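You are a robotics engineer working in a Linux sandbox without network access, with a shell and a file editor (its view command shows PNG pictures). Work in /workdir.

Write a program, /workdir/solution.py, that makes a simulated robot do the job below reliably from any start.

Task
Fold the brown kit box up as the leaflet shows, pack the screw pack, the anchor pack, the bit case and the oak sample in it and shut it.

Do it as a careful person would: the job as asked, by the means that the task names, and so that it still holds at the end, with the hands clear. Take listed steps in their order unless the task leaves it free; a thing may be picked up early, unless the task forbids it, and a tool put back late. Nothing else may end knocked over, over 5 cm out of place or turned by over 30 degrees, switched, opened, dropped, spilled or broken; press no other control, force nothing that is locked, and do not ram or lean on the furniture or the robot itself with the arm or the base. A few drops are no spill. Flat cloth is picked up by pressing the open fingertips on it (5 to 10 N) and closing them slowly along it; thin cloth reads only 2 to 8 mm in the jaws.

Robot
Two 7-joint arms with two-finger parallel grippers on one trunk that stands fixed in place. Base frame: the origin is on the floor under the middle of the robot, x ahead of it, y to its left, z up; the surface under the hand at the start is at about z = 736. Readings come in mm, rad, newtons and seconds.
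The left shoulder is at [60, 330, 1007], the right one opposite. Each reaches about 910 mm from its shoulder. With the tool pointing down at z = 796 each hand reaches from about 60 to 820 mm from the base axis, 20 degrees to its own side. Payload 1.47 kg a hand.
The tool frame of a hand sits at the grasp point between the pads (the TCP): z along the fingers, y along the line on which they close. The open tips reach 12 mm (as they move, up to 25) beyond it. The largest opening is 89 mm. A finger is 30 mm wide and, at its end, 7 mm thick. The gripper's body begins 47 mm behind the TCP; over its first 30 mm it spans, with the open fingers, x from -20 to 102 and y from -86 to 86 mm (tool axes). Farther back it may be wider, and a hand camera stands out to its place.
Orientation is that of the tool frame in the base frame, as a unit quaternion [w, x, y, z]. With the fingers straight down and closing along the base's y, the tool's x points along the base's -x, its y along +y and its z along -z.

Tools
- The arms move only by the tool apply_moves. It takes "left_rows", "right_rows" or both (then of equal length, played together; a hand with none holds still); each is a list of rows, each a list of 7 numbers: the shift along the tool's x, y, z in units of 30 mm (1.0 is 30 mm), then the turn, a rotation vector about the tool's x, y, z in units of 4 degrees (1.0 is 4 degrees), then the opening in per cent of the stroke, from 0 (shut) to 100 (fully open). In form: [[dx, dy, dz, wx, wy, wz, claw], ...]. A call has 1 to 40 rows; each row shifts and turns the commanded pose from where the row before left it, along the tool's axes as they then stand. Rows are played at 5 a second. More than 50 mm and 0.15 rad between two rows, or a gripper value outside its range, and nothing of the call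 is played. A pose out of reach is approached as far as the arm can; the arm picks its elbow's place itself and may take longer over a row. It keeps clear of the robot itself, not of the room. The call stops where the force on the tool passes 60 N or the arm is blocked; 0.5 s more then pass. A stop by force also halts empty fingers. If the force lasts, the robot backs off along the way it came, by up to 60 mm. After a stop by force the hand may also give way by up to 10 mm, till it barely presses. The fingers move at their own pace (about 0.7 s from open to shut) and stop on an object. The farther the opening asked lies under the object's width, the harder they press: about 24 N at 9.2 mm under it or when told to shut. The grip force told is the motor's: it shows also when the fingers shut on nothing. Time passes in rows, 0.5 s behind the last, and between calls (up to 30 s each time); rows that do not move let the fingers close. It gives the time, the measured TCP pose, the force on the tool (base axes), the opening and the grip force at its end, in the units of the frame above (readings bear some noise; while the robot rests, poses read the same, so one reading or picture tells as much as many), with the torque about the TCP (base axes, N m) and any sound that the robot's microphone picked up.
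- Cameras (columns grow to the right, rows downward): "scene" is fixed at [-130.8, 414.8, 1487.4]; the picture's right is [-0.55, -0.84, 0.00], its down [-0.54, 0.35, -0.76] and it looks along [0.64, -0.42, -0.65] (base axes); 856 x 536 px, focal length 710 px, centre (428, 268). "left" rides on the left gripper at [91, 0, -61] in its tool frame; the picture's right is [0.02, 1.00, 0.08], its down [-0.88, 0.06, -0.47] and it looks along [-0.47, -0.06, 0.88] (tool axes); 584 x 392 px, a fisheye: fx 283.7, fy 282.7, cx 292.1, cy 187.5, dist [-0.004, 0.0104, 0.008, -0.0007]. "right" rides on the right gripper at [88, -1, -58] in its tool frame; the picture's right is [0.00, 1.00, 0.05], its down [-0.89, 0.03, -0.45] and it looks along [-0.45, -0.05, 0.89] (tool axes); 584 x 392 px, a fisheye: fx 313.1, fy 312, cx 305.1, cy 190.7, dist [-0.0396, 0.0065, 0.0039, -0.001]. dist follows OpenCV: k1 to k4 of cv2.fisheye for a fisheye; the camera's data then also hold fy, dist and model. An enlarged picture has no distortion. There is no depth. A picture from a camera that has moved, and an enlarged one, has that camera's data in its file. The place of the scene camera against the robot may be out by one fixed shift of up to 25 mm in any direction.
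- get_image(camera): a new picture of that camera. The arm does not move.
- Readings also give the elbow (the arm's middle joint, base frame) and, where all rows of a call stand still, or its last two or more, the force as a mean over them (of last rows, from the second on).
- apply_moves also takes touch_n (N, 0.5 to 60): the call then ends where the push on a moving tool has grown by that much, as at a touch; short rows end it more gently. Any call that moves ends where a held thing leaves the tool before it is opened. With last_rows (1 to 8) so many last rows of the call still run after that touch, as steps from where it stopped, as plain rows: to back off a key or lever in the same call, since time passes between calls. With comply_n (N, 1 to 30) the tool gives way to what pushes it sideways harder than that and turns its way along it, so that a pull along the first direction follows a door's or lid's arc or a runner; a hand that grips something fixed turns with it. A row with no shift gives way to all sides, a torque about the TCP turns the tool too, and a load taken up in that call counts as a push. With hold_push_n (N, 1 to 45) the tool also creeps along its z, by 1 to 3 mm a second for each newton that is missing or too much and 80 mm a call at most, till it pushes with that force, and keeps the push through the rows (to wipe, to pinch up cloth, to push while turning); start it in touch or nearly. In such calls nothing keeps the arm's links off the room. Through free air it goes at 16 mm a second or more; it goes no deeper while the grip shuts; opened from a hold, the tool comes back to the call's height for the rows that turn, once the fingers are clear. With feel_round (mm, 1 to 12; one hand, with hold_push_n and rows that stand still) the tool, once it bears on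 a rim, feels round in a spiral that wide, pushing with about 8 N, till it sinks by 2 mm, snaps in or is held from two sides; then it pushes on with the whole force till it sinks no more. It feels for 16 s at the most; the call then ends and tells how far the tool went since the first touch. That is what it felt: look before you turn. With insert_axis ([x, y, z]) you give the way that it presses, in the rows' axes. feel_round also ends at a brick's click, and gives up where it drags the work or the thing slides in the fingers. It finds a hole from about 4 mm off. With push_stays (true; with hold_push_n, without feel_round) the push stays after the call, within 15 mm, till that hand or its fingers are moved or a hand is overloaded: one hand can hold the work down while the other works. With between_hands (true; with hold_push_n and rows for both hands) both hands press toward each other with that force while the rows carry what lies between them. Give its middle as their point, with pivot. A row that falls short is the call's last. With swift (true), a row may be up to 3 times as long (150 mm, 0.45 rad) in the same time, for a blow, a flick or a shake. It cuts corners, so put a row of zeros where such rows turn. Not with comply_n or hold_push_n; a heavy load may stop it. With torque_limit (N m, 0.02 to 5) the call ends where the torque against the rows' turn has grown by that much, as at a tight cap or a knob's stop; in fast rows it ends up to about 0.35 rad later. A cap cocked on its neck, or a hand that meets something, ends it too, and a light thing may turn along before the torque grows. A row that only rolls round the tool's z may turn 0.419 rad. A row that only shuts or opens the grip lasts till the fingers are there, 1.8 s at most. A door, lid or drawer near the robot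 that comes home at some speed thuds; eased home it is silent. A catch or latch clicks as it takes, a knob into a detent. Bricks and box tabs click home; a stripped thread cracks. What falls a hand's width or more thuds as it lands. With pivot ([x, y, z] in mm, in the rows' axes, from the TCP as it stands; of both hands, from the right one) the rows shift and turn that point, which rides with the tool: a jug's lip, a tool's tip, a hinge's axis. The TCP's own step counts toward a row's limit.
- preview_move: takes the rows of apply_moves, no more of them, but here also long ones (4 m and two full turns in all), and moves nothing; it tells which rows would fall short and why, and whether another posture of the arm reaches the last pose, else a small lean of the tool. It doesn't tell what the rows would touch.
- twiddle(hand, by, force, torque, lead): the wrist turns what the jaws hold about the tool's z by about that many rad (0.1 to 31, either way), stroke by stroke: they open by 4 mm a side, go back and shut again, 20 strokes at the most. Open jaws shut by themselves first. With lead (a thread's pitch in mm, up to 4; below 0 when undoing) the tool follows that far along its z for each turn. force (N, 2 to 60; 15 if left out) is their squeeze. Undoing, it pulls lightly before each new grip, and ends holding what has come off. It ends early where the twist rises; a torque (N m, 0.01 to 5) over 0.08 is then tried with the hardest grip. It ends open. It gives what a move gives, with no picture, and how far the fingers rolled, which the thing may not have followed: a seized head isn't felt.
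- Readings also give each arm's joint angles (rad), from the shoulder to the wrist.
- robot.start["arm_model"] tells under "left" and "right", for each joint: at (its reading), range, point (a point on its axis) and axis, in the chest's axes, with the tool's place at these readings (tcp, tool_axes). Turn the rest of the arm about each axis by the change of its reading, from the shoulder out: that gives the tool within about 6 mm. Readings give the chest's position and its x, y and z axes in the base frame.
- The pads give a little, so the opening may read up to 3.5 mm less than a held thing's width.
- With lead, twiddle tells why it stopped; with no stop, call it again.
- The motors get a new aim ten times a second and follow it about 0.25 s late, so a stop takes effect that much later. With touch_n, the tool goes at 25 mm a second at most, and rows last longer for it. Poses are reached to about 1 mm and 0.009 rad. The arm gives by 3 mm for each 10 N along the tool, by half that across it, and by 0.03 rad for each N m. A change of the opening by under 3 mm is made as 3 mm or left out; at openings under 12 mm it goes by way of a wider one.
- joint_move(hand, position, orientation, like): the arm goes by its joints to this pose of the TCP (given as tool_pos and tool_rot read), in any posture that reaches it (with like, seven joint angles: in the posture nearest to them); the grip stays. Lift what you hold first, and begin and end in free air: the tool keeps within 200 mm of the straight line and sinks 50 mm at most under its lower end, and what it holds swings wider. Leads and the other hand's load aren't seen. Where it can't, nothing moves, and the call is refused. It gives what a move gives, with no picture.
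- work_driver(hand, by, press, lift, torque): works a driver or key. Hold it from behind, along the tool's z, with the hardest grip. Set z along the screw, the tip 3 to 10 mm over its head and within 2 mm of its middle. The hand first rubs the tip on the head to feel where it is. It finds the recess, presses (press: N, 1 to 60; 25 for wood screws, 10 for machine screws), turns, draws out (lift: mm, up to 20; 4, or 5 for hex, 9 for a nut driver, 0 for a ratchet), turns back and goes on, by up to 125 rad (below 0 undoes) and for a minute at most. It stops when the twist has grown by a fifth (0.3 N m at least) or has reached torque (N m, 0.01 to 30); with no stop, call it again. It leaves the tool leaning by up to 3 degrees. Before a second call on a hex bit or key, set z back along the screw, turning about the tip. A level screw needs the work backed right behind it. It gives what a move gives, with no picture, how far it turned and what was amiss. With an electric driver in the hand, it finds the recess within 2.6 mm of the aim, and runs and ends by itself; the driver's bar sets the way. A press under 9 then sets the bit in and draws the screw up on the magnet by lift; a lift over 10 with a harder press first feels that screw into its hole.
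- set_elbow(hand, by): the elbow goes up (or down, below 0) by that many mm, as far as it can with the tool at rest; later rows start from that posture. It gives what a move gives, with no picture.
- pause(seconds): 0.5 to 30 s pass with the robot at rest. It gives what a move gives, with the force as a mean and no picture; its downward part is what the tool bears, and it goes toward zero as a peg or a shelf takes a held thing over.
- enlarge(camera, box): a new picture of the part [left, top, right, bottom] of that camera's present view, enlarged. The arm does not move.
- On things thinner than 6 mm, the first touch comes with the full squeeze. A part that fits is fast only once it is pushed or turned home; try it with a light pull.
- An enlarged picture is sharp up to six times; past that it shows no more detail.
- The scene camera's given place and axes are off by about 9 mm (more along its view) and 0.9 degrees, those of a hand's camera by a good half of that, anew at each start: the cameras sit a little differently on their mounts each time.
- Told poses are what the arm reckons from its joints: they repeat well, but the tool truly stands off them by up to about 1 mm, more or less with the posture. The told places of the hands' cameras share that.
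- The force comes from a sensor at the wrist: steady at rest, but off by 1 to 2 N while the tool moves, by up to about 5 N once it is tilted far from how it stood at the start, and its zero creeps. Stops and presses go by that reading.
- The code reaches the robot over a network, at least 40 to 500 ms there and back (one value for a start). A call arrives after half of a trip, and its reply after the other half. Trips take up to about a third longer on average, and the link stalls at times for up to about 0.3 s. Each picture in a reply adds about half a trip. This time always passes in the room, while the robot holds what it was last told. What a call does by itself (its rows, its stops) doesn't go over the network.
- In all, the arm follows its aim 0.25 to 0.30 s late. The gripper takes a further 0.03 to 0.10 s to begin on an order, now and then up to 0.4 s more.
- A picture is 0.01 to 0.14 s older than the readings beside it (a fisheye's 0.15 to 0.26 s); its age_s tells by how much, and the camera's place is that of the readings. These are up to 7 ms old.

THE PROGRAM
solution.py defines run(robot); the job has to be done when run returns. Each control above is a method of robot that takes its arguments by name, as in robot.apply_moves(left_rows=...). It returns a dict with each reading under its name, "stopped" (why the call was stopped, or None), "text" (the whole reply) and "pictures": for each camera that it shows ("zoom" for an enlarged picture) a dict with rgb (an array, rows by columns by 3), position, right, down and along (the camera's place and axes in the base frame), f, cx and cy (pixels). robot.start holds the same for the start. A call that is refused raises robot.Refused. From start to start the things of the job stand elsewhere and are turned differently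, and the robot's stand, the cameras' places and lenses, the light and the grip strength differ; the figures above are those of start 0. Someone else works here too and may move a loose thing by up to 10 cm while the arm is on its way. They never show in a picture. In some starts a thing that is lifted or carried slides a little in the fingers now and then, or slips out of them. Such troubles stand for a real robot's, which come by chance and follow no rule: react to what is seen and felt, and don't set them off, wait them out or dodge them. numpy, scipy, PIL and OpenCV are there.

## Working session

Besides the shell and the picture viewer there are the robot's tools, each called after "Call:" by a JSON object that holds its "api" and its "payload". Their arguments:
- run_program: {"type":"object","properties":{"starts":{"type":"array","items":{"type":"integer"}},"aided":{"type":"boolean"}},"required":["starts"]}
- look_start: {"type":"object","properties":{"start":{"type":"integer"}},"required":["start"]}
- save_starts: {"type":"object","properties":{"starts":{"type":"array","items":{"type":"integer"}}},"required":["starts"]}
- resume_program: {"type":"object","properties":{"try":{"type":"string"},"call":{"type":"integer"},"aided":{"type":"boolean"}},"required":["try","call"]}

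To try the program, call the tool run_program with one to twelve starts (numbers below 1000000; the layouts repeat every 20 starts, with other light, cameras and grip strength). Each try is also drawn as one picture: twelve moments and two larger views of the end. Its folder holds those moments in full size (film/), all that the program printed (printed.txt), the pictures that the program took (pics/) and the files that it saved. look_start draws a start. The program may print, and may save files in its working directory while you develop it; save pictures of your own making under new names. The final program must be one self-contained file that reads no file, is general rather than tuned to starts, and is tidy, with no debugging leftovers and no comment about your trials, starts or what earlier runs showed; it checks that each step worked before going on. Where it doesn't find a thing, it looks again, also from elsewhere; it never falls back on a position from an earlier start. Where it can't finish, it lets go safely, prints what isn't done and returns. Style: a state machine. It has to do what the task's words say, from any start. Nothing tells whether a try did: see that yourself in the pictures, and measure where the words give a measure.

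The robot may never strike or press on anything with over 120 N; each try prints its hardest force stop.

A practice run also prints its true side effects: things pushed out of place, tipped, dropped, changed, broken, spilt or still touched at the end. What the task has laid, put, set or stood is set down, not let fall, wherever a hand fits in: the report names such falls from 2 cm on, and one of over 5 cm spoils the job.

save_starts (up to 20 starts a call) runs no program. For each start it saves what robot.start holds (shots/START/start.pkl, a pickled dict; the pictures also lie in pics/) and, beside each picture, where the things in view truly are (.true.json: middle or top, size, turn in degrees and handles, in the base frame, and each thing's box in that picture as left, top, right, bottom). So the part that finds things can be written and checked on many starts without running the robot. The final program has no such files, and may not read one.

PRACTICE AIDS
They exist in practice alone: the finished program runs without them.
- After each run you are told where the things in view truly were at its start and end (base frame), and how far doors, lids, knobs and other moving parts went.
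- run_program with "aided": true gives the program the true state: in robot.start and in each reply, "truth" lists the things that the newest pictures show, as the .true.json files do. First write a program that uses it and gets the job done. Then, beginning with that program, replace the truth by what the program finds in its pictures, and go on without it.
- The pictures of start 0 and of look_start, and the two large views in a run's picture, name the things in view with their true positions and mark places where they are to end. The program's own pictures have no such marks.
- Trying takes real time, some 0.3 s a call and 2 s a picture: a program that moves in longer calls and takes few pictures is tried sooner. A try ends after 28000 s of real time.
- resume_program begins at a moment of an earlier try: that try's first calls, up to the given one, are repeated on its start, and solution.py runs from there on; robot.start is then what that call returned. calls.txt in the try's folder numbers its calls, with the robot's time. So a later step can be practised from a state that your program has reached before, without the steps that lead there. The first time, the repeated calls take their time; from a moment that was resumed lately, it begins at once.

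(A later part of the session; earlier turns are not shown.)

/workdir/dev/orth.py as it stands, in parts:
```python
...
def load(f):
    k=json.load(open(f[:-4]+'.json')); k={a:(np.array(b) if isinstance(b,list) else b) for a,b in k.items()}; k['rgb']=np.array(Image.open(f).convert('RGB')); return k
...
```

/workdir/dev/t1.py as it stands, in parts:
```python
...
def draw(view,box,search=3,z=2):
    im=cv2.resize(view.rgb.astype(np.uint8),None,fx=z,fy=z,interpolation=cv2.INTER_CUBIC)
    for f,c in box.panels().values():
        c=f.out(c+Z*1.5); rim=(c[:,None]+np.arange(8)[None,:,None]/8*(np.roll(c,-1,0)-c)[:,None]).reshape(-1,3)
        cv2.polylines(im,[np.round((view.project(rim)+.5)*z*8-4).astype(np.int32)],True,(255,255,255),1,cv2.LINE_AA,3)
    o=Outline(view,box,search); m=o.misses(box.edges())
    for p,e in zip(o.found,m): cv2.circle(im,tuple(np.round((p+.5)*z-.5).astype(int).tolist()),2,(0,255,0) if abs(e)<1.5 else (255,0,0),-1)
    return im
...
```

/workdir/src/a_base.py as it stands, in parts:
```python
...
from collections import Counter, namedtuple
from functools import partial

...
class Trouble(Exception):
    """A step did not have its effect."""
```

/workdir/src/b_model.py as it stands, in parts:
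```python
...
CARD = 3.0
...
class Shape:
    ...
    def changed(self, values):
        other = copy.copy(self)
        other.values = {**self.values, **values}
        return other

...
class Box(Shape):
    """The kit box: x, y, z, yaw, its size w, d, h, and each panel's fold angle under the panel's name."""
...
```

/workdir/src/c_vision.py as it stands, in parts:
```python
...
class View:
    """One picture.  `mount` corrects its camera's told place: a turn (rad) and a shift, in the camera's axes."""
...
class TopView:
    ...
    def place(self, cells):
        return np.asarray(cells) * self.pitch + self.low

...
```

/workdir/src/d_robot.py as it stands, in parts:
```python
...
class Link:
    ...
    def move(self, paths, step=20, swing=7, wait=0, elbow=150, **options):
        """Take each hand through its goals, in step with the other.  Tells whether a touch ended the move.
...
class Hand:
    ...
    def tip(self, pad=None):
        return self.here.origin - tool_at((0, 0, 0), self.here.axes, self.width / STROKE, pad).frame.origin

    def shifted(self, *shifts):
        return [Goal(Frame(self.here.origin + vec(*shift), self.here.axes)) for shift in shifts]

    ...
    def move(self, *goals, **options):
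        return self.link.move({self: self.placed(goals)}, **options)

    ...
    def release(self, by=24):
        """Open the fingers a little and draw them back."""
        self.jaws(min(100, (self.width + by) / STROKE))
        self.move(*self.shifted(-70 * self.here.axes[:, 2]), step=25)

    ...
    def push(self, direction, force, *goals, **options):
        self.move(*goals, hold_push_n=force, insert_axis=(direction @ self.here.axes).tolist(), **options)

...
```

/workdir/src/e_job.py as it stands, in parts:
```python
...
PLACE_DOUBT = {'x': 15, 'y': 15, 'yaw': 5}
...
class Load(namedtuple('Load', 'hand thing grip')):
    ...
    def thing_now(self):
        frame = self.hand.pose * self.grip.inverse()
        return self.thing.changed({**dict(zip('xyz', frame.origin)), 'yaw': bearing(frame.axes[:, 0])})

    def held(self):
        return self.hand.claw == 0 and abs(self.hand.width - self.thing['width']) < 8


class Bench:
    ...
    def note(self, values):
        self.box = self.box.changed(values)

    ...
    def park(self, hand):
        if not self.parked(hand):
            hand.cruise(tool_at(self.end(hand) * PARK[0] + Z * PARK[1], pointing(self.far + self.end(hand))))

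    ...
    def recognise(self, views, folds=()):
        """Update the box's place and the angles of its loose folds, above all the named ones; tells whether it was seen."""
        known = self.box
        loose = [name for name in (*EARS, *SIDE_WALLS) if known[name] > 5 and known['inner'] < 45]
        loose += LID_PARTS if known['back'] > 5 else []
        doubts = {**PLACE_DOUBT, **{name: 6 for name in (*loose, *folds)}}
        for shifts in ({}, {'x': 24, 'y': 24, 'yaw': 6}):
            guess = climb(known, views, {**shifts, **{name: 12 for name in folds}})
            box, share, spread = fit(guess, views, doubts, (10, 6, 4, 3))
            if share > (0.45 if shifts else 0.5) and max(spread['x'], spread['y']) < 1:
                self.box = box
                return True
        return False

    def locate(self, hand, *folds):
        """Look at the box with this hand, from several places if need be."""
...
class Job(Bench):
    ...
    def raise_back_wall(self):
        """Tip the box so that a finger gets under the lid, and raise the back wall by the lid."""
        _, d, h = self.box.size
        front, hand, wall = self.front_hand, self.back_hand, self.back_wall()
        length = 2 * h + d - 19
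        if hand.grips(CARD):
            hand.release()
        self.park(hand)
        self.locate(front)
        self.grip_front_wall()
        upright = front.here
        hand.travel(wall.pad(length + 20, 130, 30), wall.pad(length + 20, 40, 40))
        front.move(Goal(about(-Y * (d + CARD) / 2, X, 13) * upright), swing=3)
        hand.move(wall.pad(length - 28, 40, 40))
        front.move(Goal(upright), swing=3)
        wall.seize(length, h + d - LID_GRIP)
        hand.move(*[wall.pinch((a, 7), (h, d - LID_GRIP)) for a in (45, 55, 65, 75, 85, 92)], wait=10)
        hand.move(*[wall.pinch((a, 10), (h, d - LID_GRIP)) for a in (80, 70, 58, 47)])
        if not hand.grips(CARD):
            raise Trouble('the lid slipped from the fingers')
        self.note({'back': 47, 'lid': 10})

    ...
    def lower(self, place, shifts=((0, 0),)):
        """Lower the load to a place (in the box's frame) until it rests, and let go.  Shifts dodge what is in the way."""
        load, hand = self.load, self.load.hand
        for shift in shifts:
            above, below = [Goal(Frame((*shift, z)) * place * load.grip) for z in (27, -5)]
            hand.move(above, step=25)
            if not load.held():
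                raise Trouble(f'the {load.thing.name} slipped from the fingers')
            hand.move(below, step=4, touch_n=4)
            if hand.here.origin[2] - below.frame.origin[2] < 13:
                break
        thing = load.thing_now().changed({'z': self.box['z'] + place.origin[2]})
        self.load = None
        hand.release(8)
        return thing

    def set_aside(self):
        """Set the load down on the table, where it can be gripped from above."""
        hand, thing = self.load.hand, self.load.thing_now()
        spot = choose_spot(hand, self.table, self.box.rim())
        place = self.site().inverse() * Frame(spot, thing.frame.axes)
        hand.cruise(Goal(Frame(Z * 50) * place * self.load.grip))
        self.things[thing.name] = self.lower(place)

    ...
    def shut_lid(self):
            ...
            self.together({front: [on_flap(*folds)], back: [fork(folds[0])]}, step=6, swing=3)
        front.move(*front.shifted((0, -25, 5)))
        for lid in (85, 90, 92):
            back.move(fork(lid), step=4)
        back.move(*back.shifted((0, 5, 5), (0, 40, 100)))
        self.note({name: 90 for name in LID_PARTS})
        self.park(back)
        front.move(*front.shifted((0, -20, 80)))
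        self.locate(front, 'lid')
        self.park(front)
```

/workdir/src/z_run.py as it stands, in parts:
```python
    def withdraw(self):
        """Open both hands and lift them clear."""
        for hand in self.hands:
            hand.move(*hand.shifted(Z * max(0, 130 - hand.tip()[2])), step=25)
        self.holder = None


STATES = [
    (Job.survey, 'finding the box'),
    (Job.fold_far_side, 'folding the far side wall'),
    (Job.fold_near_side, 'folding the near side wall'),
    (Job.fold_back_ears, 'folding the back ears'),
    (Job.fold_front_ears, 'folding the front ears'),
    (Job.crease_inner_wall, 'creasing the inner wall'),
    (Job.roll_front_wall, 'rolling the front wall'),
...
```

```bash
cd /workdir && dev/s . . 170 | sed -n '/pick:26/,$p' | grep -v "get_image E\|cruise:1"
```

```text
373 pick:26 B [-158.8 364.6 6.2] f[0 0 0] w44 E[-2 2 -1]-0 
374 pick:34 B [-158.3 364.8 55.9] f[0 0 -1] w44 E[-2 2 -1]-0 oak[-157 365 58]-30/0 
 fit share 0.61 sp 0.20 at [440.8 74.7 181.9] back=35 lid=21 flap=43 w+=105 w-=95
379 pack:15 B [0.1 -17.9 83.5] f[0 0 -1] w44 E[0 1 -1]0 oak[0 -19 86]-90/0 
380 lower:5 B [-0.9 -16.8 35.7] f[0 0 -1] w44 E[0 1 -1]0 oak[-1 -18 38]-90/0 
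381 lower:8 B [-0.7 -17.8 14.2] f[0 0 -1] w44 E[0 1 -1]0 oak[-1 -18 17]-90/0 
382 release:2 B [-0.7 -17.8 15.3] f[0 0 0] w52 E[0 1 -1]0 oak[-1 -18 11]-90/0 
383 release:3 B [-0.2 -17.6 85.9] f[0 0 0] w52 E[0 1 -1]0 
== shut_lid call 383 t 696 E[0 1 -1]0 bw=36 fw=90 iw=91 lbe=88 lf=44 lfe=90 llw=93 ls=90 rbe=88 rlw=94 rs=89 wt=88
386 locate:4 F [-0.5 -125.2 149.7] f[-1 1 0] w0 E[0 1 -1]0 
 fit share 0.39 sp 0.20 at [441.4 73. 181.9] back=38 lid=24 flap=43 w+=104 w-=105
 fit share 0.39 sp 0.20 at [441.4 73. 181.9] back=38 lid=24 flap=43 w+=104 w-=105
388 locate:4 F [70.3 -125.6 200.3] f[-1 1 0] w0 el-82 E[0 1 -1]0 
389 locate:4 elbow -54 -13 E[0 1 -1]0 
 fit share 0.37 sp 0.15 at [441. 73.4 182. ] back=40 lid=16 flap=41 w+=104 w-=110
 fit share 0.45 sp 0.15 at [440.8 73.5 181.9] back=40 lid=8 flap=43 w+=102 w-=106
391 locate:4 F [-40.3 -123.6 170.1] f[-1 1 0] w0 E[0 1 -1]0 
 fit share 0.46 sp 0.14 at [440.9 73.5 181.9] back=40 lid=15 flap=42 w+=107 w-=108
 fit share 0.49 sp 0.14 at [440.8 73.7 181.6] back=41 lid=8 flap=43 w+=105 w-=105
393 shut_lid:20 F [-24.8 -121.7 131.8] f[-1 1 0] w0 el-86 E[0 0 -1]0 
394 shut_lid:20 elbow -67 -13 E[0 0 -1]0 
395 shut_lid:20 elbow -32 -13 E[0 0 -1]0 
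396 shut_lid:20 F [-4.7 -119.9 96.6] f[-1 0 0] w0 E[0 0 -1]0 
397 shut_lid:20 F [0.5 -99.9 39.3] f[-1 1 0] w0 el94 E[0 0 -1]0 
398 shut_lid:20 elbow 71 -13 E[0 0 -1]0 
399 shut_lid:20 elbow 36 -13 E[0 0 -1]0 
400 shut_lid:21 F [-0.7 -83.7 40.3] f[-1 0 0] w0 E[0 0 -1]0 
401 shut_lid:22 B [-1.1 301.8 224.4] f[0 0 0] w0 el-61 E[0 0 -1]0 
402 shut_lid:22 elbow 36 -29 E[0 0 -1]0 
403 shut_lid:22 B [-0.8 299.1 50.2] f[0 0 0] w0 el51 E[0 0 -1]0 
404 shut_lid:24 B [0. 58.5 81.4] f[0 3 3] w62 bw=90 lbe=90 lid=38 rbe=90 E[0 0 -1]0 
405 shut_lid:25 B [-0.1 52.8 70.4] f[0 2 1] w72 lid=54 E[1 0 -1]0 
406 shut_lid:26 F [0.9 -76.5 159.3] f[-1 1 0] w0 E[1 0 -1]0 
407 shut_lid:28 F [-0.6 -73.4 140.2] f[-1 1 0] w0 E[1 0 -1]0 
408 shut_lid:28 F [0.2 -72.8 130.5] f[-2 0 1] w0 lf=54 lid=56 E[1 0 -1]0 
409 shut_lid:28 F [0.2 -66.5 116.3] f[-1 -2 2] w0 bw=88 lf=74 lid=60 E[1 0 -1]0 
410 shut_lid:28 F [0.1 -61.4 108.3] f[0 -4 2] w0 bw=86 lf=86 lid=63 E[1 0 -1]0 
411 shut_lid:28 F [-0.2 -57.6 104.2] f[1 -4 3] w0 lf=98 lid=65 E[1 0 -1]0 
412 shut_lid:30 F [0.1 -62.9 88.3] f[0 -5 1] w0 B [-0.6 50.4 66.5] f[0 5 1] w72 lf=102 lid=69 E[0 0 -1]0 
413 shut_lid:30 F [-0.1 -66.8 72.9] f[0 -4 0] w0 B [-0.4 47.5 63.6] f[1 5 3] w72 bw=88 lf=104 lid=74 E[0 0 -1]0 
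414 shut_lid:30 F [0.3 -69.6 59.7] f[1 -3 2] w0 B [-0.5 46.8 60.4] f[0 5 5] w71 lf=101 lid=79 E[0 0 -1]0 
415 shut_lid:31 F [0.3 -92.9 63.8] f[-1 1 0] w0 bw=90 lf=97 E[0 0 -1]0 
416 shut_lid:33 B [-0.4 46.6 55.6] f[-1 1 4] w70 bw=88 lf=92 lid=86 E[0 0 -1]0 
417 shut_lid:33 B [0.1 46.4 52.4] f[-2 1 3] w69 lf=89 lid=91 E[0 0 -1]0 
418 shut_lid:33 B [0.5 46.8 51.9] f[-1 1 3] w69 lf=87 lid=93 E[0 0 -1]0 
419 shut_lid:34 B [2. 60.4 72.9] f[0 0 0] w68 E[1 0 -1]0 
420 shut_lid:34 B [0.8 86.9 152. ] f[0 0 0] w68 E[1 0 -1]0 
422 shut_lid:37 F [0.4 -112.7 143.9] f[-1 1 0] w0 E[1 0 -1]0 
424 locate:4 F [-3. -118.4 145.6] f[0 1 0] w0 el-50 E[1 0 -1]0 
425 locate:4 F [0.2 -124.9 150.3] f[-1 1 0] w0 E[1 0 -1]0 
 fit share 0.57 sp 0.19 at [440.4 73.1 182.2] back=93 lid=87 flap=89 w+=90 w-=90
== END call 429 t 765 E[0 -1 -1]-0 bw=88 fw=90 iw=91 lbe=90 lf=87 lfe=90 lid=93 llw=93 ls=90 rbe=90 rlw=94 rs=89 wt=88
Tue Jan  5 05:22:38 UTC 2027
```

```bash
cd /workdir && cp -r src dev/src_058; cat > dev/ov.py <<'E'
exec(open('/workdir/dev/t1.py').read().split("if __name__")[0])
f=glob.glob(f'/workdir/runs/{sys.argv[1]}*/fit{sys.argv[2]}.pkl')[0]
g,o,doubts,V,T=pickle.load(open(f,'rb')); V=[View(*v) for v in V]
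ims=[cv2.resize(draw(v,Box(o)),None,fx=.6,fy=.6,interpolation=cv2.INTER_AREA) for v in V][:4]
if len(ims)%2 and len(ims)>1: ims+=[0*ims[0]]
im=np.vstack([np.hstack(ims[i:i+2]) for i in range(0,len(ims),2)])
cv2.imwrite('/workdir/dev/v.png',im[...,::-1])
E
ls runs/058_start100/*.pkl; python3 dev/ov.py 058 387
```

```text
runs/058_start100/fit378.pkl
runs/058_start100/fit387.pkl
runs/058_start100/fit390.pkl
runs/058_start100/fit392.pkl
runs/058_start100/fit426.pkl
runs/058_start100/state_end.pkl
runs/058_start100/state_pack_oak.pkl
runs/058_start100/state_shut_lid.pkl
```

View /workdir/dev/v.png

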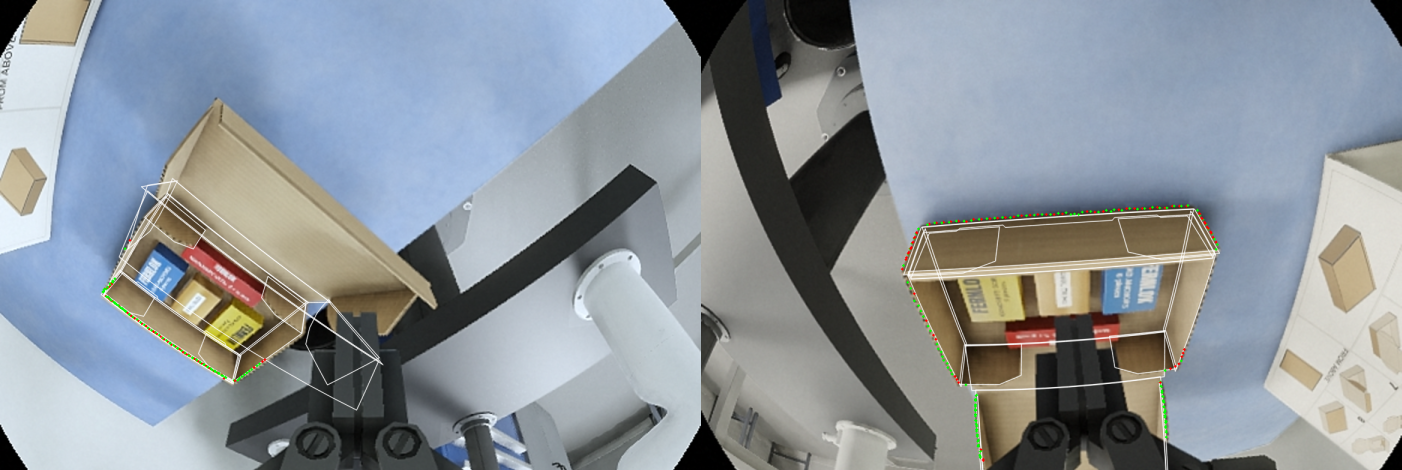

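```bash
cd /workdir && python3 - <<'E'
p='src/e_job.py'; s=open(p).read()
s=s.replace('''        """Update the box's place and the angles of its loose folds, above all the named ones; tells whether it was seen."""''','''        """Update the box's place and the angles of the named folds; tells whether it was seen."""''')
s=s.replace("                self.box = box\n                return True","                self.note({name: box[name] for name in (*PLACE_DOUBT, *folds)})\n                return True")
s=s.replace('''        self.park(hand)
        self.locate(self.front_hand)

    def search''','''        self.park(hand)
        self.locate(self.front_hand, 'back', 'lid')

    def search''')
s=s.replace('''        self.locate(front, 'lid')
        self.park(front)
''','''        self.locate(front, 'back', 'lid')
        self.park(front)
        if self.box['back'] + self.box['lid'] < 172:
            raise Trouble('the lid did not stay shut')
''')
s=s.replace('''        thing = load.thing_now().changed({'z': self.box['z'] + place.origin[2]})
''','''        hand.push(-Z, 3, wait=4)
        thing = load.thing_now().changed({'z': self.box['z'] + place.origin[2]})
''')
open(p,'w').write(s)
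p='src/z_run.py'; s=open(p).read()
a=s.index("    def withdraw"); b=s.index("STATES = [")
s='''    def withdraw(self):
        """Set down what is carried, let go of the box and lift both hands clear."""
        if self.load and self.load.held():
            with suppress(Trouble):
                self.set_aside()
        self.load = self.holder = None
        for hand in self.hands:
            with suppress(Trouble):
                if hand.claw < 15 and hand.width > CARD / 2:
                    hand.release()
                hand.move(*hand.shifted(Z * max(0, 130 - hand.tip()[2])), step=25)


'''+s[b:]
open(p,'w').write(s)
p='src/a_base.py'; s=open(p).read()
s=s.replace("from functools","from contextlib import suppress\nfrom functools")
open(p,'w').write(s)
E
dev/b
```

```text
(no output)
```

Call:
{"api": "run_program", "payload": {"starts": [203,204,209,212,215,217], "aided": true}}

```text
start 203: the program ran to its end; ended at 88 s after 42 calls; force stops 0; side effects: kit box left side is still touched; kit box hangs over the edge; picture: runs/059_start203/film.png
truly, at the start (base frame, mm): brown kit box middle [486.0, 91.0, 748.0], turned -168.0 degrees; screw pack middle [857.0, -294.0, 755.0], turned 70.0 degrees; brown kit box inside top [486.0, 89.0, 749.0], turned -168.0 degrees; anchor pack middle [483.0, 365.0, 756.0], turned -35.0 degrees; bit case middle [579.0, -437.0, 754.0], turned -143.0 degrees; oak sample middle [514.0, 510.0, 755.0], turned 24.0 degrees; brown kit box right lid wing middle [415.0, -139.0, 748.0], turned to 0.0 degrees (shut 90.0, open 0.0); brown kit box lid middle [529.0, -112.0, 748.0], turned to 0.0 degrees (shut 90.0, open 0.0); brown kit box inner wall middle [453.0, 245.0, 748.0], turned to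 0.0 degrees (shut 90.0, open 0.0); brown kit box right back ear middle [384.0, -39.0, 748.0], turned to 0.0 degrees (shut 90.0, open 0.0); brown kit box lid flap middle [549.0, -207.0, 748.0], turned to 0.0 degrees (shut 90.0, open 0.0); brown kit box wall top middle [458.0, 221.0, 748.0], turned to -0.0 degrees (shut 90.0, open 0.0); brown kit box back wall middle [508.0, -13.0, 748.0], turned to -0.0 degrees (shut 90.0, open 0.0); brown kit box front wall middle [463.0, 196.0, 748.0], turned to -0.0 degrees (shut 90.0, open 0.0); brown kit box left front ear middle [586.0, 226.0, 748.0], turned to -0.0 degrees (shut 90.0, open 0.0); brown kit box right front ear middle [339.0, 173.0, 748.0], turned to -0.0 degrees (shut 90.0, open 0.0)
truly, at the end (base frame, mm): brown kit box middle [402.0, 15.0, 748.0], turned -143.0 degrees; screw pack middle [857.0, -294.0, 755.0], turned 70.0 degrees; brown kit box inside top [403.0, 13.0, 749.0], turned -143.0 degrees; anchor pack middle [483.0, 365.0, 756.0], turned -35.0 degrees; bit case middle [579.0, -437.0, 754.0], turned -143.0 degrees; oak sample middle [514.0, 510.0, 755.0], turned 24.0 degrees; brown kit box left side middle [504.0, 90.0, 748.0], turned to -0.0 degrees (shut 90.0, open 0.0); brown kit box left front ear middle [438.0, 179.0, 748.0], turned to 0.0 degrees (shut 90.0, open 0.0); brown kit box left back ear middle [567.0, 5.0, 748.0], turned to 0.0 degrees (shut 90.0, open 0.0); brown kit box back wall middle [466.0, -71.0, 748.0], turned to -0.0 degrees (shut 90.0, open 0.0); brown kit box front wall middle [339.0, 101.0, 748.0], turned to -0.0 degrees (shut 90.0, open 0.0); brown kit box wall top middle [323.0, 121.0, 748.0], turned to 0.0 degrees (shut 90.0, open 0.0); brown kit box left lid wing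 middle [621.0, -85.0, 748.0], turned to 0.0 degrees (shut 90.0, open 0.0); brown kit box inner wall middle [308.0, 141.0, 748.0], turned to 0.0 degrees (shut 90.0, open 0.0); brown kit box lid middle [526.0, -152.0, 748.0], turned to 0.0 degrees (shut 90.0, open 0.0); brown kit box right side middle [300.0, -61.0, 748.0], turned to 0.0 degrees (shut 90.0, open 0.0)
truly, parts that move: brown kit box right lid wing turns from 90 (shut) to 0 (open) degrees: 0 at the start, 0 to 0 on the way, 0 at the end; brown kit box lid turns from 90 (shut) to 0 (open) degrees: 0 at the start, 0 to 0 on the way, 0 at the end; brown kit box inner wall turns from 90 (shut) to 0 (open) degrees: 0 at the start, 0 to 0 on the way, 0 at the end; brown kit box right back ear turns from 90 (shut) to 0 (open) degrees: 0 at the start, 0 to 0 on the way, 0 at the end; brown kit box lid flap turns from 90 (shut) to 0 (open) degrees: 0 at the start, 0 to 0 on the way, 0 at the end; brown kit box wall top turns from 90 (shut) to 0 (open) degrees: -0 at the start, -0 to -0 on the way, 0 at the end; brown kit box back wall turns from 90 (shut) to 0 (open) degrees: -0 at the start, -0 to -0 on the way, -0 at the end; brown kit box front wall turns from 90 (shut) to 0 (open) degrees: -0 at the start, -0 to -0 on the way, -0 at the end

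start 204: the program ran to its end; ended at 115 s after 53 calls; force stops 0; side effects: kit box is still touched; kit box right side is still touched; picture: runs/059_start204/film.png
truly, at the start (base frame, mm): brown kit box middle [631.0, -71.0, 748.0], turned 3.0 degrees; screw pack middle [603.0, -355.0, 756.0], turned -3.0 degrees; brown kit box inside top [631.0, -70.0, 749.0], turned 3.0 degrees; anchor pack middle [503.0, -345.0, 756.0], turned 78.0 degrees; bit case middle [512.0, 363.0, 755.0], turned 66.0 degrees; oak sample middle [887.0, 219.0, 755.0], turned 4.0 degrees; brown kit box left front ear middle [512.0, -177.0, 748.0], turned to -0.0 degrees (shut 90.0, open 0.0); brown kit box inner wall middle [638.0, -226.0, 748.0], turned to -0.0 degrees (shut 90.0, open 0.0); brown kit box wall top middle [637.0, -198.0, 748.0], turned to -0.0 degrees (shut 90.0, open 0.0); brown kit box front wall middle [636.0, -170.0, 748.0], turned to -0.0 degrees (shut 90.0, open 0.0); brown kit box left side middle [508.0, -77.0, 748.0], turned to 0.0 degrees (shut 90.0, open 0.0); brown kit box left lid wing middle [509.0, 120.0, 748.0], turned to 0.0 degrees (shut 90.0, open 0.0); brown kit box left back ear middle [503.0, 22.0, 748.0], turned to 0.0 degrees (shut 90.0, open 0.0); brown kit box right front ear middle [759.0, -165.0, 748.0], turned to -0.0 degrees (shut 90.0, open 0.0); brown kit box lid middle [622.0, 122.0, 748.0], turned to 0.0 degrees (shut 90.0, open 0.0); brown kit box lid flap middle [618.0, 211.0, 748.0], turned to 0.0 degrees (shut 90.0, open 0.0)
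truly, at the end (base frame, mm): brown kit box middle [459.0, -44.0, 748.0], turned -17.0 degrees; screw pack middle [603.0, -355.0, 756.0], turned -3.0 degrees; brown kit box inside top [459.0, -43.0, 749.0], turned -17.0 degrees; anchor pack middle [503.0, -345.0, 756.0], turned 78.0 degrees; bit case middle [512.0, 363.0, 755.0], turned 66.0 degrees; oak sample middle [887.0, 219.0, 755.0], turned 4.0 degrees; brown kit box right side middle [577.0, -81.0, 748.0], turned to -0.0 degrees (shut 90.0, open 0.0); brown kit box right back ear middle [606.0, 14.0, 748.0], turned to 0.0 degrees (shut 90.0, open 0.0); brown kit box right front ear middle [547.0, -176.0, 748.0], turned to 0.0 degrees (shut 90.0, open 0.0); brown kit box back wall middle [488.0, 51.0, 748.0], turned to 0.0 degrees (shut 90.0, open 0.0); brown kit box front wall middle [429.0, -139.0, 748.0], turned to -0.0 degrees (shut 90.0, open 0.0); brown kit box wall top middle [421.0, -166.0, 748.0], turned to 0.0 degrees (shut 90.0, open 0.0); brown kit box right lid wing middle [625.0, 110.0, 748.0], turned to 0.0 degrees (shut 90.0, open 0.0); brown kit box inner wall middle [413.0, -192.0, 748.0], turned to 0.0 degrees (shut 90.0, open 0.0); brown kit box lid middle [516.0, 141.0, 748.0], turned to -0.0 degrees (shut 90.0, open 0.0); brown kit box left side middle [341.0, -8.0, 748.0], turned to 0.0 degrees (shut 90.0, open 0.0)
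truly, parts that move: brown kit box left front ear turns from 90 (shut) to 0 (open) degrees: -0 at the start, -0 to -0 on the way, 0 at the end; brown kit box inner wall turns from 90 (shut) to 0 (open) degrees: -0 at the start, -0 to -0 on the way, 0 at the end; brown kit box wall top turns from 90 (shut) to 0 (open) degrees: -0 at the start, -0 to -0 on the way, 0 at the end; brown kit box front wall turns from 90 (shut) to 0 (open) degrees: -0 at the start, -0 to -0 on the way, -0 at the end; brown kit box left side turns from 90 (shut) to 0 (open) degrees: 0 at the start, 0 to 0 on the way, 0 at the end; brown kit box left lid wing turns from 90 (shut) to 0 (open) degrees: 0 at the start, 0 to 0 on the way, 0 at the end; brown kit box left back ear turns from 90 (shut) to 0 (open) degrees: 0 at the start, 0 to 0 on the way, 0 at the end; brown kit box right front ear turns from 90 (shut) to 0 (open) degrees: -0 at the start, -0 to -0 on the way, 0 at the end

start 209: the program ran to its end; ended at 94 s after 53 calls; force stops 0; side effects: kit box left side is still touched; kit box hangs over the edge; picture: runs/059_start209/film.png
truly, at the start (base frame, mm): brown kit box middle [612.0, 43.0, 751.0], turned 171.0 degrees; screw pack middle [568.0, -360.0, 759.0], turned -109.0 degrees; brown kit box inside top [611.0, 41.0, 753.0], turned 171.0 degrees; anchor pack middle [488.0, 306.0, 758.0], turned 123.0 degrees; bit case middle [734.0, -392.0, 758.0], turned -176.0 degrees; oak sample middle [679.0, 296.0, 759.0], turned -111.0 degrees; brown kit box right front ear middle [504.0, 163.0, 751.0], turned to -0.0 degrees (shut 90.0, open 0.0); brown kit box right side middle [488.0, 63.0, 751.0], turned to 0.0 degrees (shut 90.0,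 open 0.0); brown kit box right back ear middle [472.0, -34.0, 751.0], turned to 0.0 degrees (shut 90.0, open 0.0); brown kit box right lid wing middle [467.0, -131.0, 751.0], turned to 0.0 degrees (shut 90.0, open 0.0); brown kit box front wall middle [627.0, 141.0, 751.0], turned to -0.0 degrees (shut 90.0, open 0.0); brown kit box wall top middle [631.0, 167.0, 751.0], turned to -0.0 degrees (shut 90.0, open 0.0); brown kit box inner wall middle [636.0, 193.0, 751.0], turned to 0.0 degrees (shut 90.0, open 0.0); brown kit box lid flap middle [567.0, -235.0, 751.0], turned to 0.0 degrees (shut 90.0, open 0.0); brown kit box lid middle [581.0, -147.0, 751.0], turned to 0.0 degrees (shut 90.0, open 0.0); brown kit box back wall middle [596.0, -54.0, 751.0], turned to -0.0 degrees (shut 90.0, open 0.0)
truly, at the end (base frame, mm): brown kit box middle [456.0, 14.0, 751.0], turned -162.0 degrees; screw pack middle [568.0, -360.0, 759.0], turned -109.0 degrees; brown kit box inside top [456.0, 13.0, 753.0], turned -162.0 degrees; anchor pack middle [488.0, 306.0, 758.0], turned 123.0 degrees; bit case middle [734.0, -392.0, 758.0], turned -176.0 degrees; oak sample middle [679.0, 296.0, 759.0], turned -111.0 degrees; brown kit box left side middle [575.0, 53.0, 751.0], turned to -0.0 degrees (shut 90.0, open 0.0); brown kit box left front ear middle [543.0, 149.0, 751.0], turned to 0.0 degrees (shut 90.0, open 0.0); brown kit box left back ear middle [605.0, -40.0, 751.0], turned to 0.0 degrees (shut 90.0, open 0.0); brown kit box back wall middle [486.0, -80.0, 751.0], turned to -0.0 degrees (shut 90.0, open 0.0); brown kit box front wall middle [425.0, 108.0, 751.0], turned to -0.0 degrees (shut 90.0, open 0.0); brown kit box wall top middle [416.0, 134.0, 751.0],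 turned to 0.0 degrees (shut 90.0, open 0.0); brown kit box left lid wing middle [626.0, -135.0, 751.0], turned to 0.0 degrees (shut 90.0, open 0.0); brown kit box inner wall middle [408.0, 159.0, 751.0], turned to 0.0 degrees (shut 90.0, open 0.0); brown kit box lid middle [515.0, -168.0, 751.0], turned to 0.0 degrees (shut 90.0, open 0.0); brown kit box right side middle [336.0, -25.0, 751.0], turned to 0.0 degrees (shut 90.0, open 0.0)
truly, parts that move: brown kit box right front ear turns from 90 (shut) to 0 (open) degrees: -0 at the start, -0 to -0 on the way, 0 at the end; brown kit box right side turns from 90 (shut) to 0 (open) degrees: 0 at the start, 0 to 0 on the way, 0 at the end; brown kit box right back ear turns from 90 (shut) to 0 (open) degrees: 0 at the start, 0 to 0 on the way, 0 at the end; brown kit box right lid wing turns from 90 (shut) to 0 (open) degrees: 0 at the start, 0 to 0 on the way, 0 at the end; brown kit box front wall turns from 90 (shut) to 0 (open) degrees: -0 at the start, -0 to -0 on the way, -0 at the end; brown kit box wall top turns from 90 (shut) to 0 (open) degrees: -0 at the start, -0 to -0 on the way, 0 at the end; brown kit box inner wall turns from 90 (shut) to 0 (open) degrees: 0 at the start, 0 to 0 on the way, 0 at the end; brown kit box lid flap turns from 90 (shut) to 0 (open) degrees: 0 at the start, 0 to 0 on the way, -0 at the end

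start 212: the program ran to its end; ended at 114 s after 54 calls; force stops 0; side effects: kit box is still touched; kit box left side is still touched; picture: runs/059_start212/film.png
truly, at the start (base frame, mm): brown kit box middle [437.0, 38.0, 743.0], turned -154.0 degrees; screw pack middle [438.0, -348.0, 751.0], turned -27.0 degrees; brown kit box inside top [438.0, 37.0, 745.0], turned -154.0 degrees; anchor pack middle [322.0, 370.0, 751.0], turned -51.0 degrees; bit case middle [649.0, -270.0, 750.0], turned 107.0 degrees; oak sample middle [413.0, 350.0, 751.0], turned -86.0 degrees; brown kit box right lid wing middle [409.0, -185.0, 743.0], turned to 0.0 degrees (shut 90.0, open 0.0); brown kit box inner wall middle [371.0, 171.0, 743.0], turned to -0.0 degrees (shut 90.0, open 0.0); brown kit box wall top middle [383.0, 147.0, 743.0], turned to -0.0 degrees (shut 90.0, open 0.0); brown kit box front wall middle [395.0, 123.0, 743.0], turned to -0.0 degrees (shut 90.0, open 0.0); brown kit box left front ear middle [514.0, 187.0, 743.0], turned to -0.0 degrees (shut 90.0, open 0.0); brown kit box right back ear middle [358.0, -106.0, 743.0], turned to 0.0 degrees (shut 90.0, open 0.0); brown kit box lid middle [519.0, -126.0, 743.0], turned to -0.0 degrees (shut 90.0, open 0.0); brown kit box lid flap middle [557.0, -203.0, 743.0], turned to 0.0 degrees (shut 90.0, open 0.0); brown kit box back wall middle [480.0, -47.0, 743.0], turned to -0.0 degrees (shut 90.0, open 0.0); brown kit box left side middle [558.0, 98.0, 743.0], turned to 0.0 degrees (shut 90.0, open 0.0)
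truly, at the end (base frame, mm): brown kit box middle [321.0, 4.0, 744.0], turned -167.0 degrees; screw pack middle [438.0, -348.0, 751.0], turned -27.0 degrees; brown kit box inside top [321.0, 2.0, 745.0], turned -167.0 degrees; anchor pack middle [322.0, 370.0, 751.0], turned -51.0 degrees; bit case middle [649.0, -270.0, 750.0], turned 107.0 degrees; oak sample middle [413.0, 350.0, 751.0], turned -86.0 degrees; brown kit box left side middle [453.0, 34.0, 744.0], turned to -0.0 degrees (shut 90.0, open 0.0); brown kit box left front ear middle [430.0, 130.0, 744.0], turned to 0.0 degrees (shut 90.0, open 0.0); brown kit box left back ear middle [474.0, -57.0, 744.0], turned to 0.0 degrees (shut 90.0, open 0.0); brown kit box back wall middle [342.0, -88.0, 743.0], turned to -0.0 degrees (shut 90.0, open 0.0); brown kit box front wall middle [300.0, 96.0, 744.0], turned to -0.0 degrees (shut 90.0, open 0.0); brown kit box left lid wing middle [484.0, -150.0, 744.0], turned to 0.0 degrees (shut 90.0, open 0.0); brown kit box wall top middle [293.0, 123.0, 743.0], turned to 0.0 degrees (shut 90.0, open 0.0); brown kit box inner wall middle [287.0, 149.0, 744.0], turned to -0.0 degrees (shut 90.0, open 0.0); brown kit box lid middle [362.0, -175.0, 744.0], turned to 0.0 degrees (shut 90.0, open 0.0); brown kit box right side middle [189.0, -27.0, 744.0], turned to 0.0 degrees (shut 90.0, open 0.0)
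truly, parts that move: brown kit box right lid wing turns from 90 (shut) to 0 (open) degrees: 0 at the start, 0 to 0 on the way, 0 at the end; brown kit box inner wall turns from 90 (shut) to 0 (open) degrees: -0 at the start, -0 to -0 on the way, -0 at the end; brown kit box wall top turns from 90 (shut) to 0 (open) degrees: -0 at the start, -0 to -0 on the way, 0 at the end; brown kit box front wall turns from 90 (shut) to 0 (open) degrees: -0 at the start, -0 to -0 on the way, -0 at the end; brown kit box left front ear turns from 90 (shut) to 0 (open) degrees: -0 at the start, -0 to -0 on the way, 0 at the end; brown kit box right back ear turns from 90 (shut) to 0 (open) degrees: 0 at the start, 0 to 0 on the way, 0 at the end; brown kit box lid turns from 90 (shut) to 0 (open) degrees: -0 at the start, -0 to -0 on the way, 0 at the end; brown kit box lid flap turns from 90 (shut) to 0 (open) degrees: 0 at the start, 0 to 0 on the way, -0 at the end

start 215: the program ran to its end; ended at 82 s after 42 calls; force stops 0; side effects: kit box left side is still touched; picture: runs/059_start215/film.png
truly, at the start (base frame, mm): brown kit box middle [496.0, 125.0, 736.0], turned -169.0 degrees; screw pack middle [578.0, 429.0, 744.0], turned -114.0 degrees; brown kit box inside top [496.0, 123.0, 738.0], turned -169.0 degrees; anchor pack middle [559.0, 605.0, 744.0], turned 2.0 degrees; bit case middle [356.0, -214.0, 744.0], turned 88.0 degrees; oak sample middle [529.0, -341.0, 744.0], turned -179.0 degrees; brown kit box inner wall middle [465.0, 281.0, 736.0], turned to -0.0 degrees (shut 90.0, open 0.0); brown kit box wall top middle [470.0, 254.0, 736.0], turned to -0.0 degrees (shut 90.0, open 0.0); brown kit box front wall middle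 [476.0, 226.0, 736.0], turned to -0.0 degrees (shut 90.0, open 0.0); brown kit box left front ear middle [602.0, 253.0, 736.0], turned to -0.0 degrees (shut 90.0, open 0.0); brown kit box right front ear middle [349.0, 203.0, 736.0], turned to -0.0 degrees (shut 90.0, open 0.0); brown kit box right back ear middle [389.0, -1.0, 736.0], turned to 0.0 degrees (shut 90.0, open 0.0); brown kit box right lid wing middle [419.0, -98.0, 736.0], turned to 0.0 degrees (shut 90.0, open 0.0); brown kit box left side middle [622.0, 150.0, 736.0], turned to 0.0 degrees (shut 90.0, open 0.0); brown kit box right side middle [369.0, 100.0, 736.0], turned to 0.0 degrees (shut 90.0, open 0.0); brown kit box back wall middle [516.0, 24.0, 736.0], turned to -0.0 degrees (shut 90.0, open 0.0)
truly, at the end (base frame, mm): brown kit box middle [390.0, 64.0, 736.0], turned -152.0 degrees; brown kit box inside top [391.0, 62.0, 738.0], turned -152.0 degrees; bit case middle [346.0, -220.0, 744.0], turned 100.0 degrees; oak sample middle [529.0, -341.0, 744.0], turned -179.0 degrees; brown kit box left side middle [505.0, 124.0, 736.0], turned to -0.0 degrees (shut 90.0, open 0.0); brown kit box left back ear middle [552.0, 33.0, 736.0], turned to 0.0 degrees (shut 90.0, open 0.0); brown kit box left front ear middle [455.0, 217.0, 736.0], turned to 0.0 degrees (shut 90.0, open 0.0); brown kit box back wall middle [439.0, -28.0, 736.0], turned to 0.0 degrees (shut 90.0, open 0.0); brown kit box front wall middle [342.0, 155.0, 736.0], turned to -0.0 degrees (shut 90.0, open 0.0); brown kit box left lid wing middle [591.0, -61.0, 736.0], turned to 0.0 degrees (shut 90.0, open 0.0); brown kit box wall top middle [329.0, 180.0, 736.0], turned to 0.0 degrees (shut 90.0, open 0.0); brown kit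 box inner wall middle [316.0, 204.0, 736.0], turned to 0.0 degrees (shut 90.0, open 0.0); brown kit box lid middle [484.0, -114.0, 736.0], turned to -0.0 degrees (shut 90.0, open 0.0); brown kit box right back ear middle [324.0, -87.0, 736.0], turned to 0.0 degrees (shut 90.0, open 0.0); brown kit box right side middle [276.0, 3.0, 736.0], turned to 0.0 degrees (shut 90.0, open 0.0); brown kit box right front ear middle [227.0, 96.0, 736.0], turned to 0.0 degrees (shut 90.0, open 0.0)
truly, parts that move: brown kit box inner wall turns from 90 (shut) to 0 (open) degrees: -0 at the start, -0 to -0 on the way, 0 at the end; brown kit box wall top turns from 90 (shut) to 0 (open) degrees: -0 at the start, -0 to -0 on the way, 0 at the end; brown kit box front wall turns from 90 (shut) to 0 (open) degrees: -0 at the start, -0 to -0 on the way, -0 at the end; brown kit box left front ear turns from 90 (shut) to 0 (open) degrees: -0 at the start, -0 to -0 on the way, 0 at the end; brown kit box right front ear turns from 90 (shut) to 0 (open) degrees: -0 at the start, -0 to -0 on the way, 0 at the end; brown kit box right back ear turns from 90 (shut) to 0 (open) degrees: 0 at the start, 0 to 0 on the way, 0 at the end; brown kit box right lid wing turns from 90 (shut) to 0 (open) degrees: 0 at the start, 0 to 0 on the way, 0 at the end; brown kit box left side turns from 90 (shut) to 0 (open) degrees: 0 at the start, 0 to 0.1 on the way, -0 at the end

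start 217: the program ran to its end; ended at 85 s after 45 calls; force stops 0; side effects: kit box is still touched; kit box left side is still touched; picture: runs/059_start217/film.png
truly, at the start (base frame, mm): brown kit box middle [430.0, 271.0, 734.0], turned -171.0 degrees; screw pack middle [633.0, -189.0, 741.0], turned 149.0 degrees; brown kit box inside top [430.0, 270.0, 735.0], turned -171.0 degrees; anchor pack middle [365.0, 520.0, 742.0], turned -167.0 degrees; bit case middle [411.0, -159.0, 740.0], turned 18.0 degrees; oak sample middle [646.0, 513.0, 741.0], turned -22.0 degrees; brown kit box lid flap middle [471.0, -1.0, 734.0], turned to 0.0 degrees (shut 90.0, open 0.0); brown kit box lid middle [458.0, 85.0, 734.0], turned to 0.0 degrees (shut 90.0, open 0.0); brown kit box front wall middle [416.0, 367.0, 734.0], turned to -0.0 degrees (shut 90.0, open 0.0); brown kit box wall top middle [412.0, 393.0, 734.0], turned to -0.0 degrees (shut 90.0, open 0.0); brown kit box inner wall middle [408.0, 417.0, 734.0], turned to 0.0 degrees (shut 90.0, open 0.0); brown kit box right lid wing middle [339.0, 64.0, 734.0], turned to 0.0 degrees (shut 90.0, open 0.0); brown kit box right front ear middle [285.0, 353.0, 734.0], turned to -0.0 degrees (shut 90.0, open 0.0); brown kit box left lid wing middle [579.0, 100.0, 734.0], turned to 0.0 degrees (shut 90.0, open 0.0); brown kit box right side middle [300.0, 252.0, 734.0], turned to 0.0 degrees (shut 90.0, open 0.0); brown kit box back wall middle [445.0, 176.0, 734.0], turned to -0.0 degrees (shut 90.0, open 0.0)
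truly, at the end (base frame, mm): brown kit box middle [364.0, 139.0, 735.0], turned -109.0 degrees; screw pack middle [633.0, -189.0, 741.0], turned 149.0 degrees; brown kit box inside top [365.0, 139.0, 736.0], turned -109.0 degrees; bit case middle [411.0, -159.0, 740.0], turned 18.0 degrees; oak sample middle [646.0, 513.0, 741.0], turned -22.0 degrees; brown kit box left front ear middle [308.0, 291.0, 748.0], turned to 0.1 degrees (shut 90.0, open 0.0); brown kit box left side middle [404.0, 259.0, 749.0], turned to 41.9 degrees (shut 90.0, open 0.0); brown kit box left back ear middle [495.0, 227.0, 749.0], turned to 1.1 degrees (shut 90.0, open 0.0); brown kit box back wall middle [455.0, 108.0, 735.0], turned to -0.0 degrees (shut 90.0, open 0.0); brown kit box front wall middle [272.0, 171.0, 735.0], turned to 0.5 degrees (shut 90.0, open 0.0); brown kit box left lid wing middle [584.0, 193.0, 734.0], turned to 1.4 degrees (shut 90.0, open 0.0); brown kit box wall top middle [248.0, 179.0, 735.0], turned to -0.0 degrees (shut 90.0, open 0.0); brown kit box inner wall middle [224.0, 187.0, 736.0], turned to -0.0 degrees (shut 90.0, open 0.0); brown kit box lid middle [542.0, 79.0, 735.0], turned to -0.0 degrees (shut 90.0, open 0.0); brown kit box right side middle [321.0, 15.0, 735.0], turned to -3.8 degrees (shut 90.0, open 0.0); brown kit box right back ear middle [413.0, -16.0, 735.0], turned to 0.5 degrees (shut 90.0, open 0.0)
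truly, parts that move: brown kit box lid flap turns from 90 (shut) to 0 (open) degrees: 0 at the start, 0 to 0 on the way, 0 at the end; brown kit box lid turns from 90 (shut) to 0 (open) degrees: 0 at the start, 0 to 0.1 on the way, -0 at the end; brown kit box front wall turns from 90 (shut) to 0 (open) degrees: -0 at the start, -0 to 0.5 on the way, 0.5 at the end; brown kit box wall top turns from 90 (shut) to 0 (open) degrees: -0 at the start, -0 to -0 on the way, -0 at the end; brown kit box inner wall turns from 90 (shut) to 0 (open) degrees: 0 at the start, 0 to 0 on the way, -0 at the end; brown kit box right lid wing turns from 90 (shut) to 0 (open) degrees: 0 at the start, 0 to 0 on the way, 0 at the end; brown kit box right front ear turns from 90 (shut) to 0 (open) degrees: -0 at the start, -0 to -0 on the way, 0 at the end; brown kit box left lid wing turns from 90 (shut) to 0 (open) degrees: 0 at the start, 0 to 1.4 on the way, 1.4 at the end
```

```bash
cd /workdir && dev/s
```

```text
# runs/059_start203
!! TROUBLE fold_far_side the edge of the card did not lift
== END call 42 t 86 E[98 58 0]25 
# runs/059_start204
!! TROUBLE fold_far_side the edge of the card did not lift
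== END call 53 t 114 E[-113 42 -1]-17 
# runs/059_start209
!! TROUBLE fold_far_side the edge of the card did not lift
== END call 53 t 94 E[106 46 0]18 
# runs/059_start212
!! TROUBLE fold_far_side the edge of the card did not lift
== END call 54 t 113 E[117 34 0]13 
# runs/059_start215
!! TROUBLE fold_far_side the edge of the card did not lift
== END call 42 t 81 E[117 39 0]17 
# runs/059_start217
!! TROUBLE fold_far_side the left hand fell 24 mm short
== END call 45 t 84 E[86 122 0]63 t1 bw=0 lbe=1 ls=42 rs=-4
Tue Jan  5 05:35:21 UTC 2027
```

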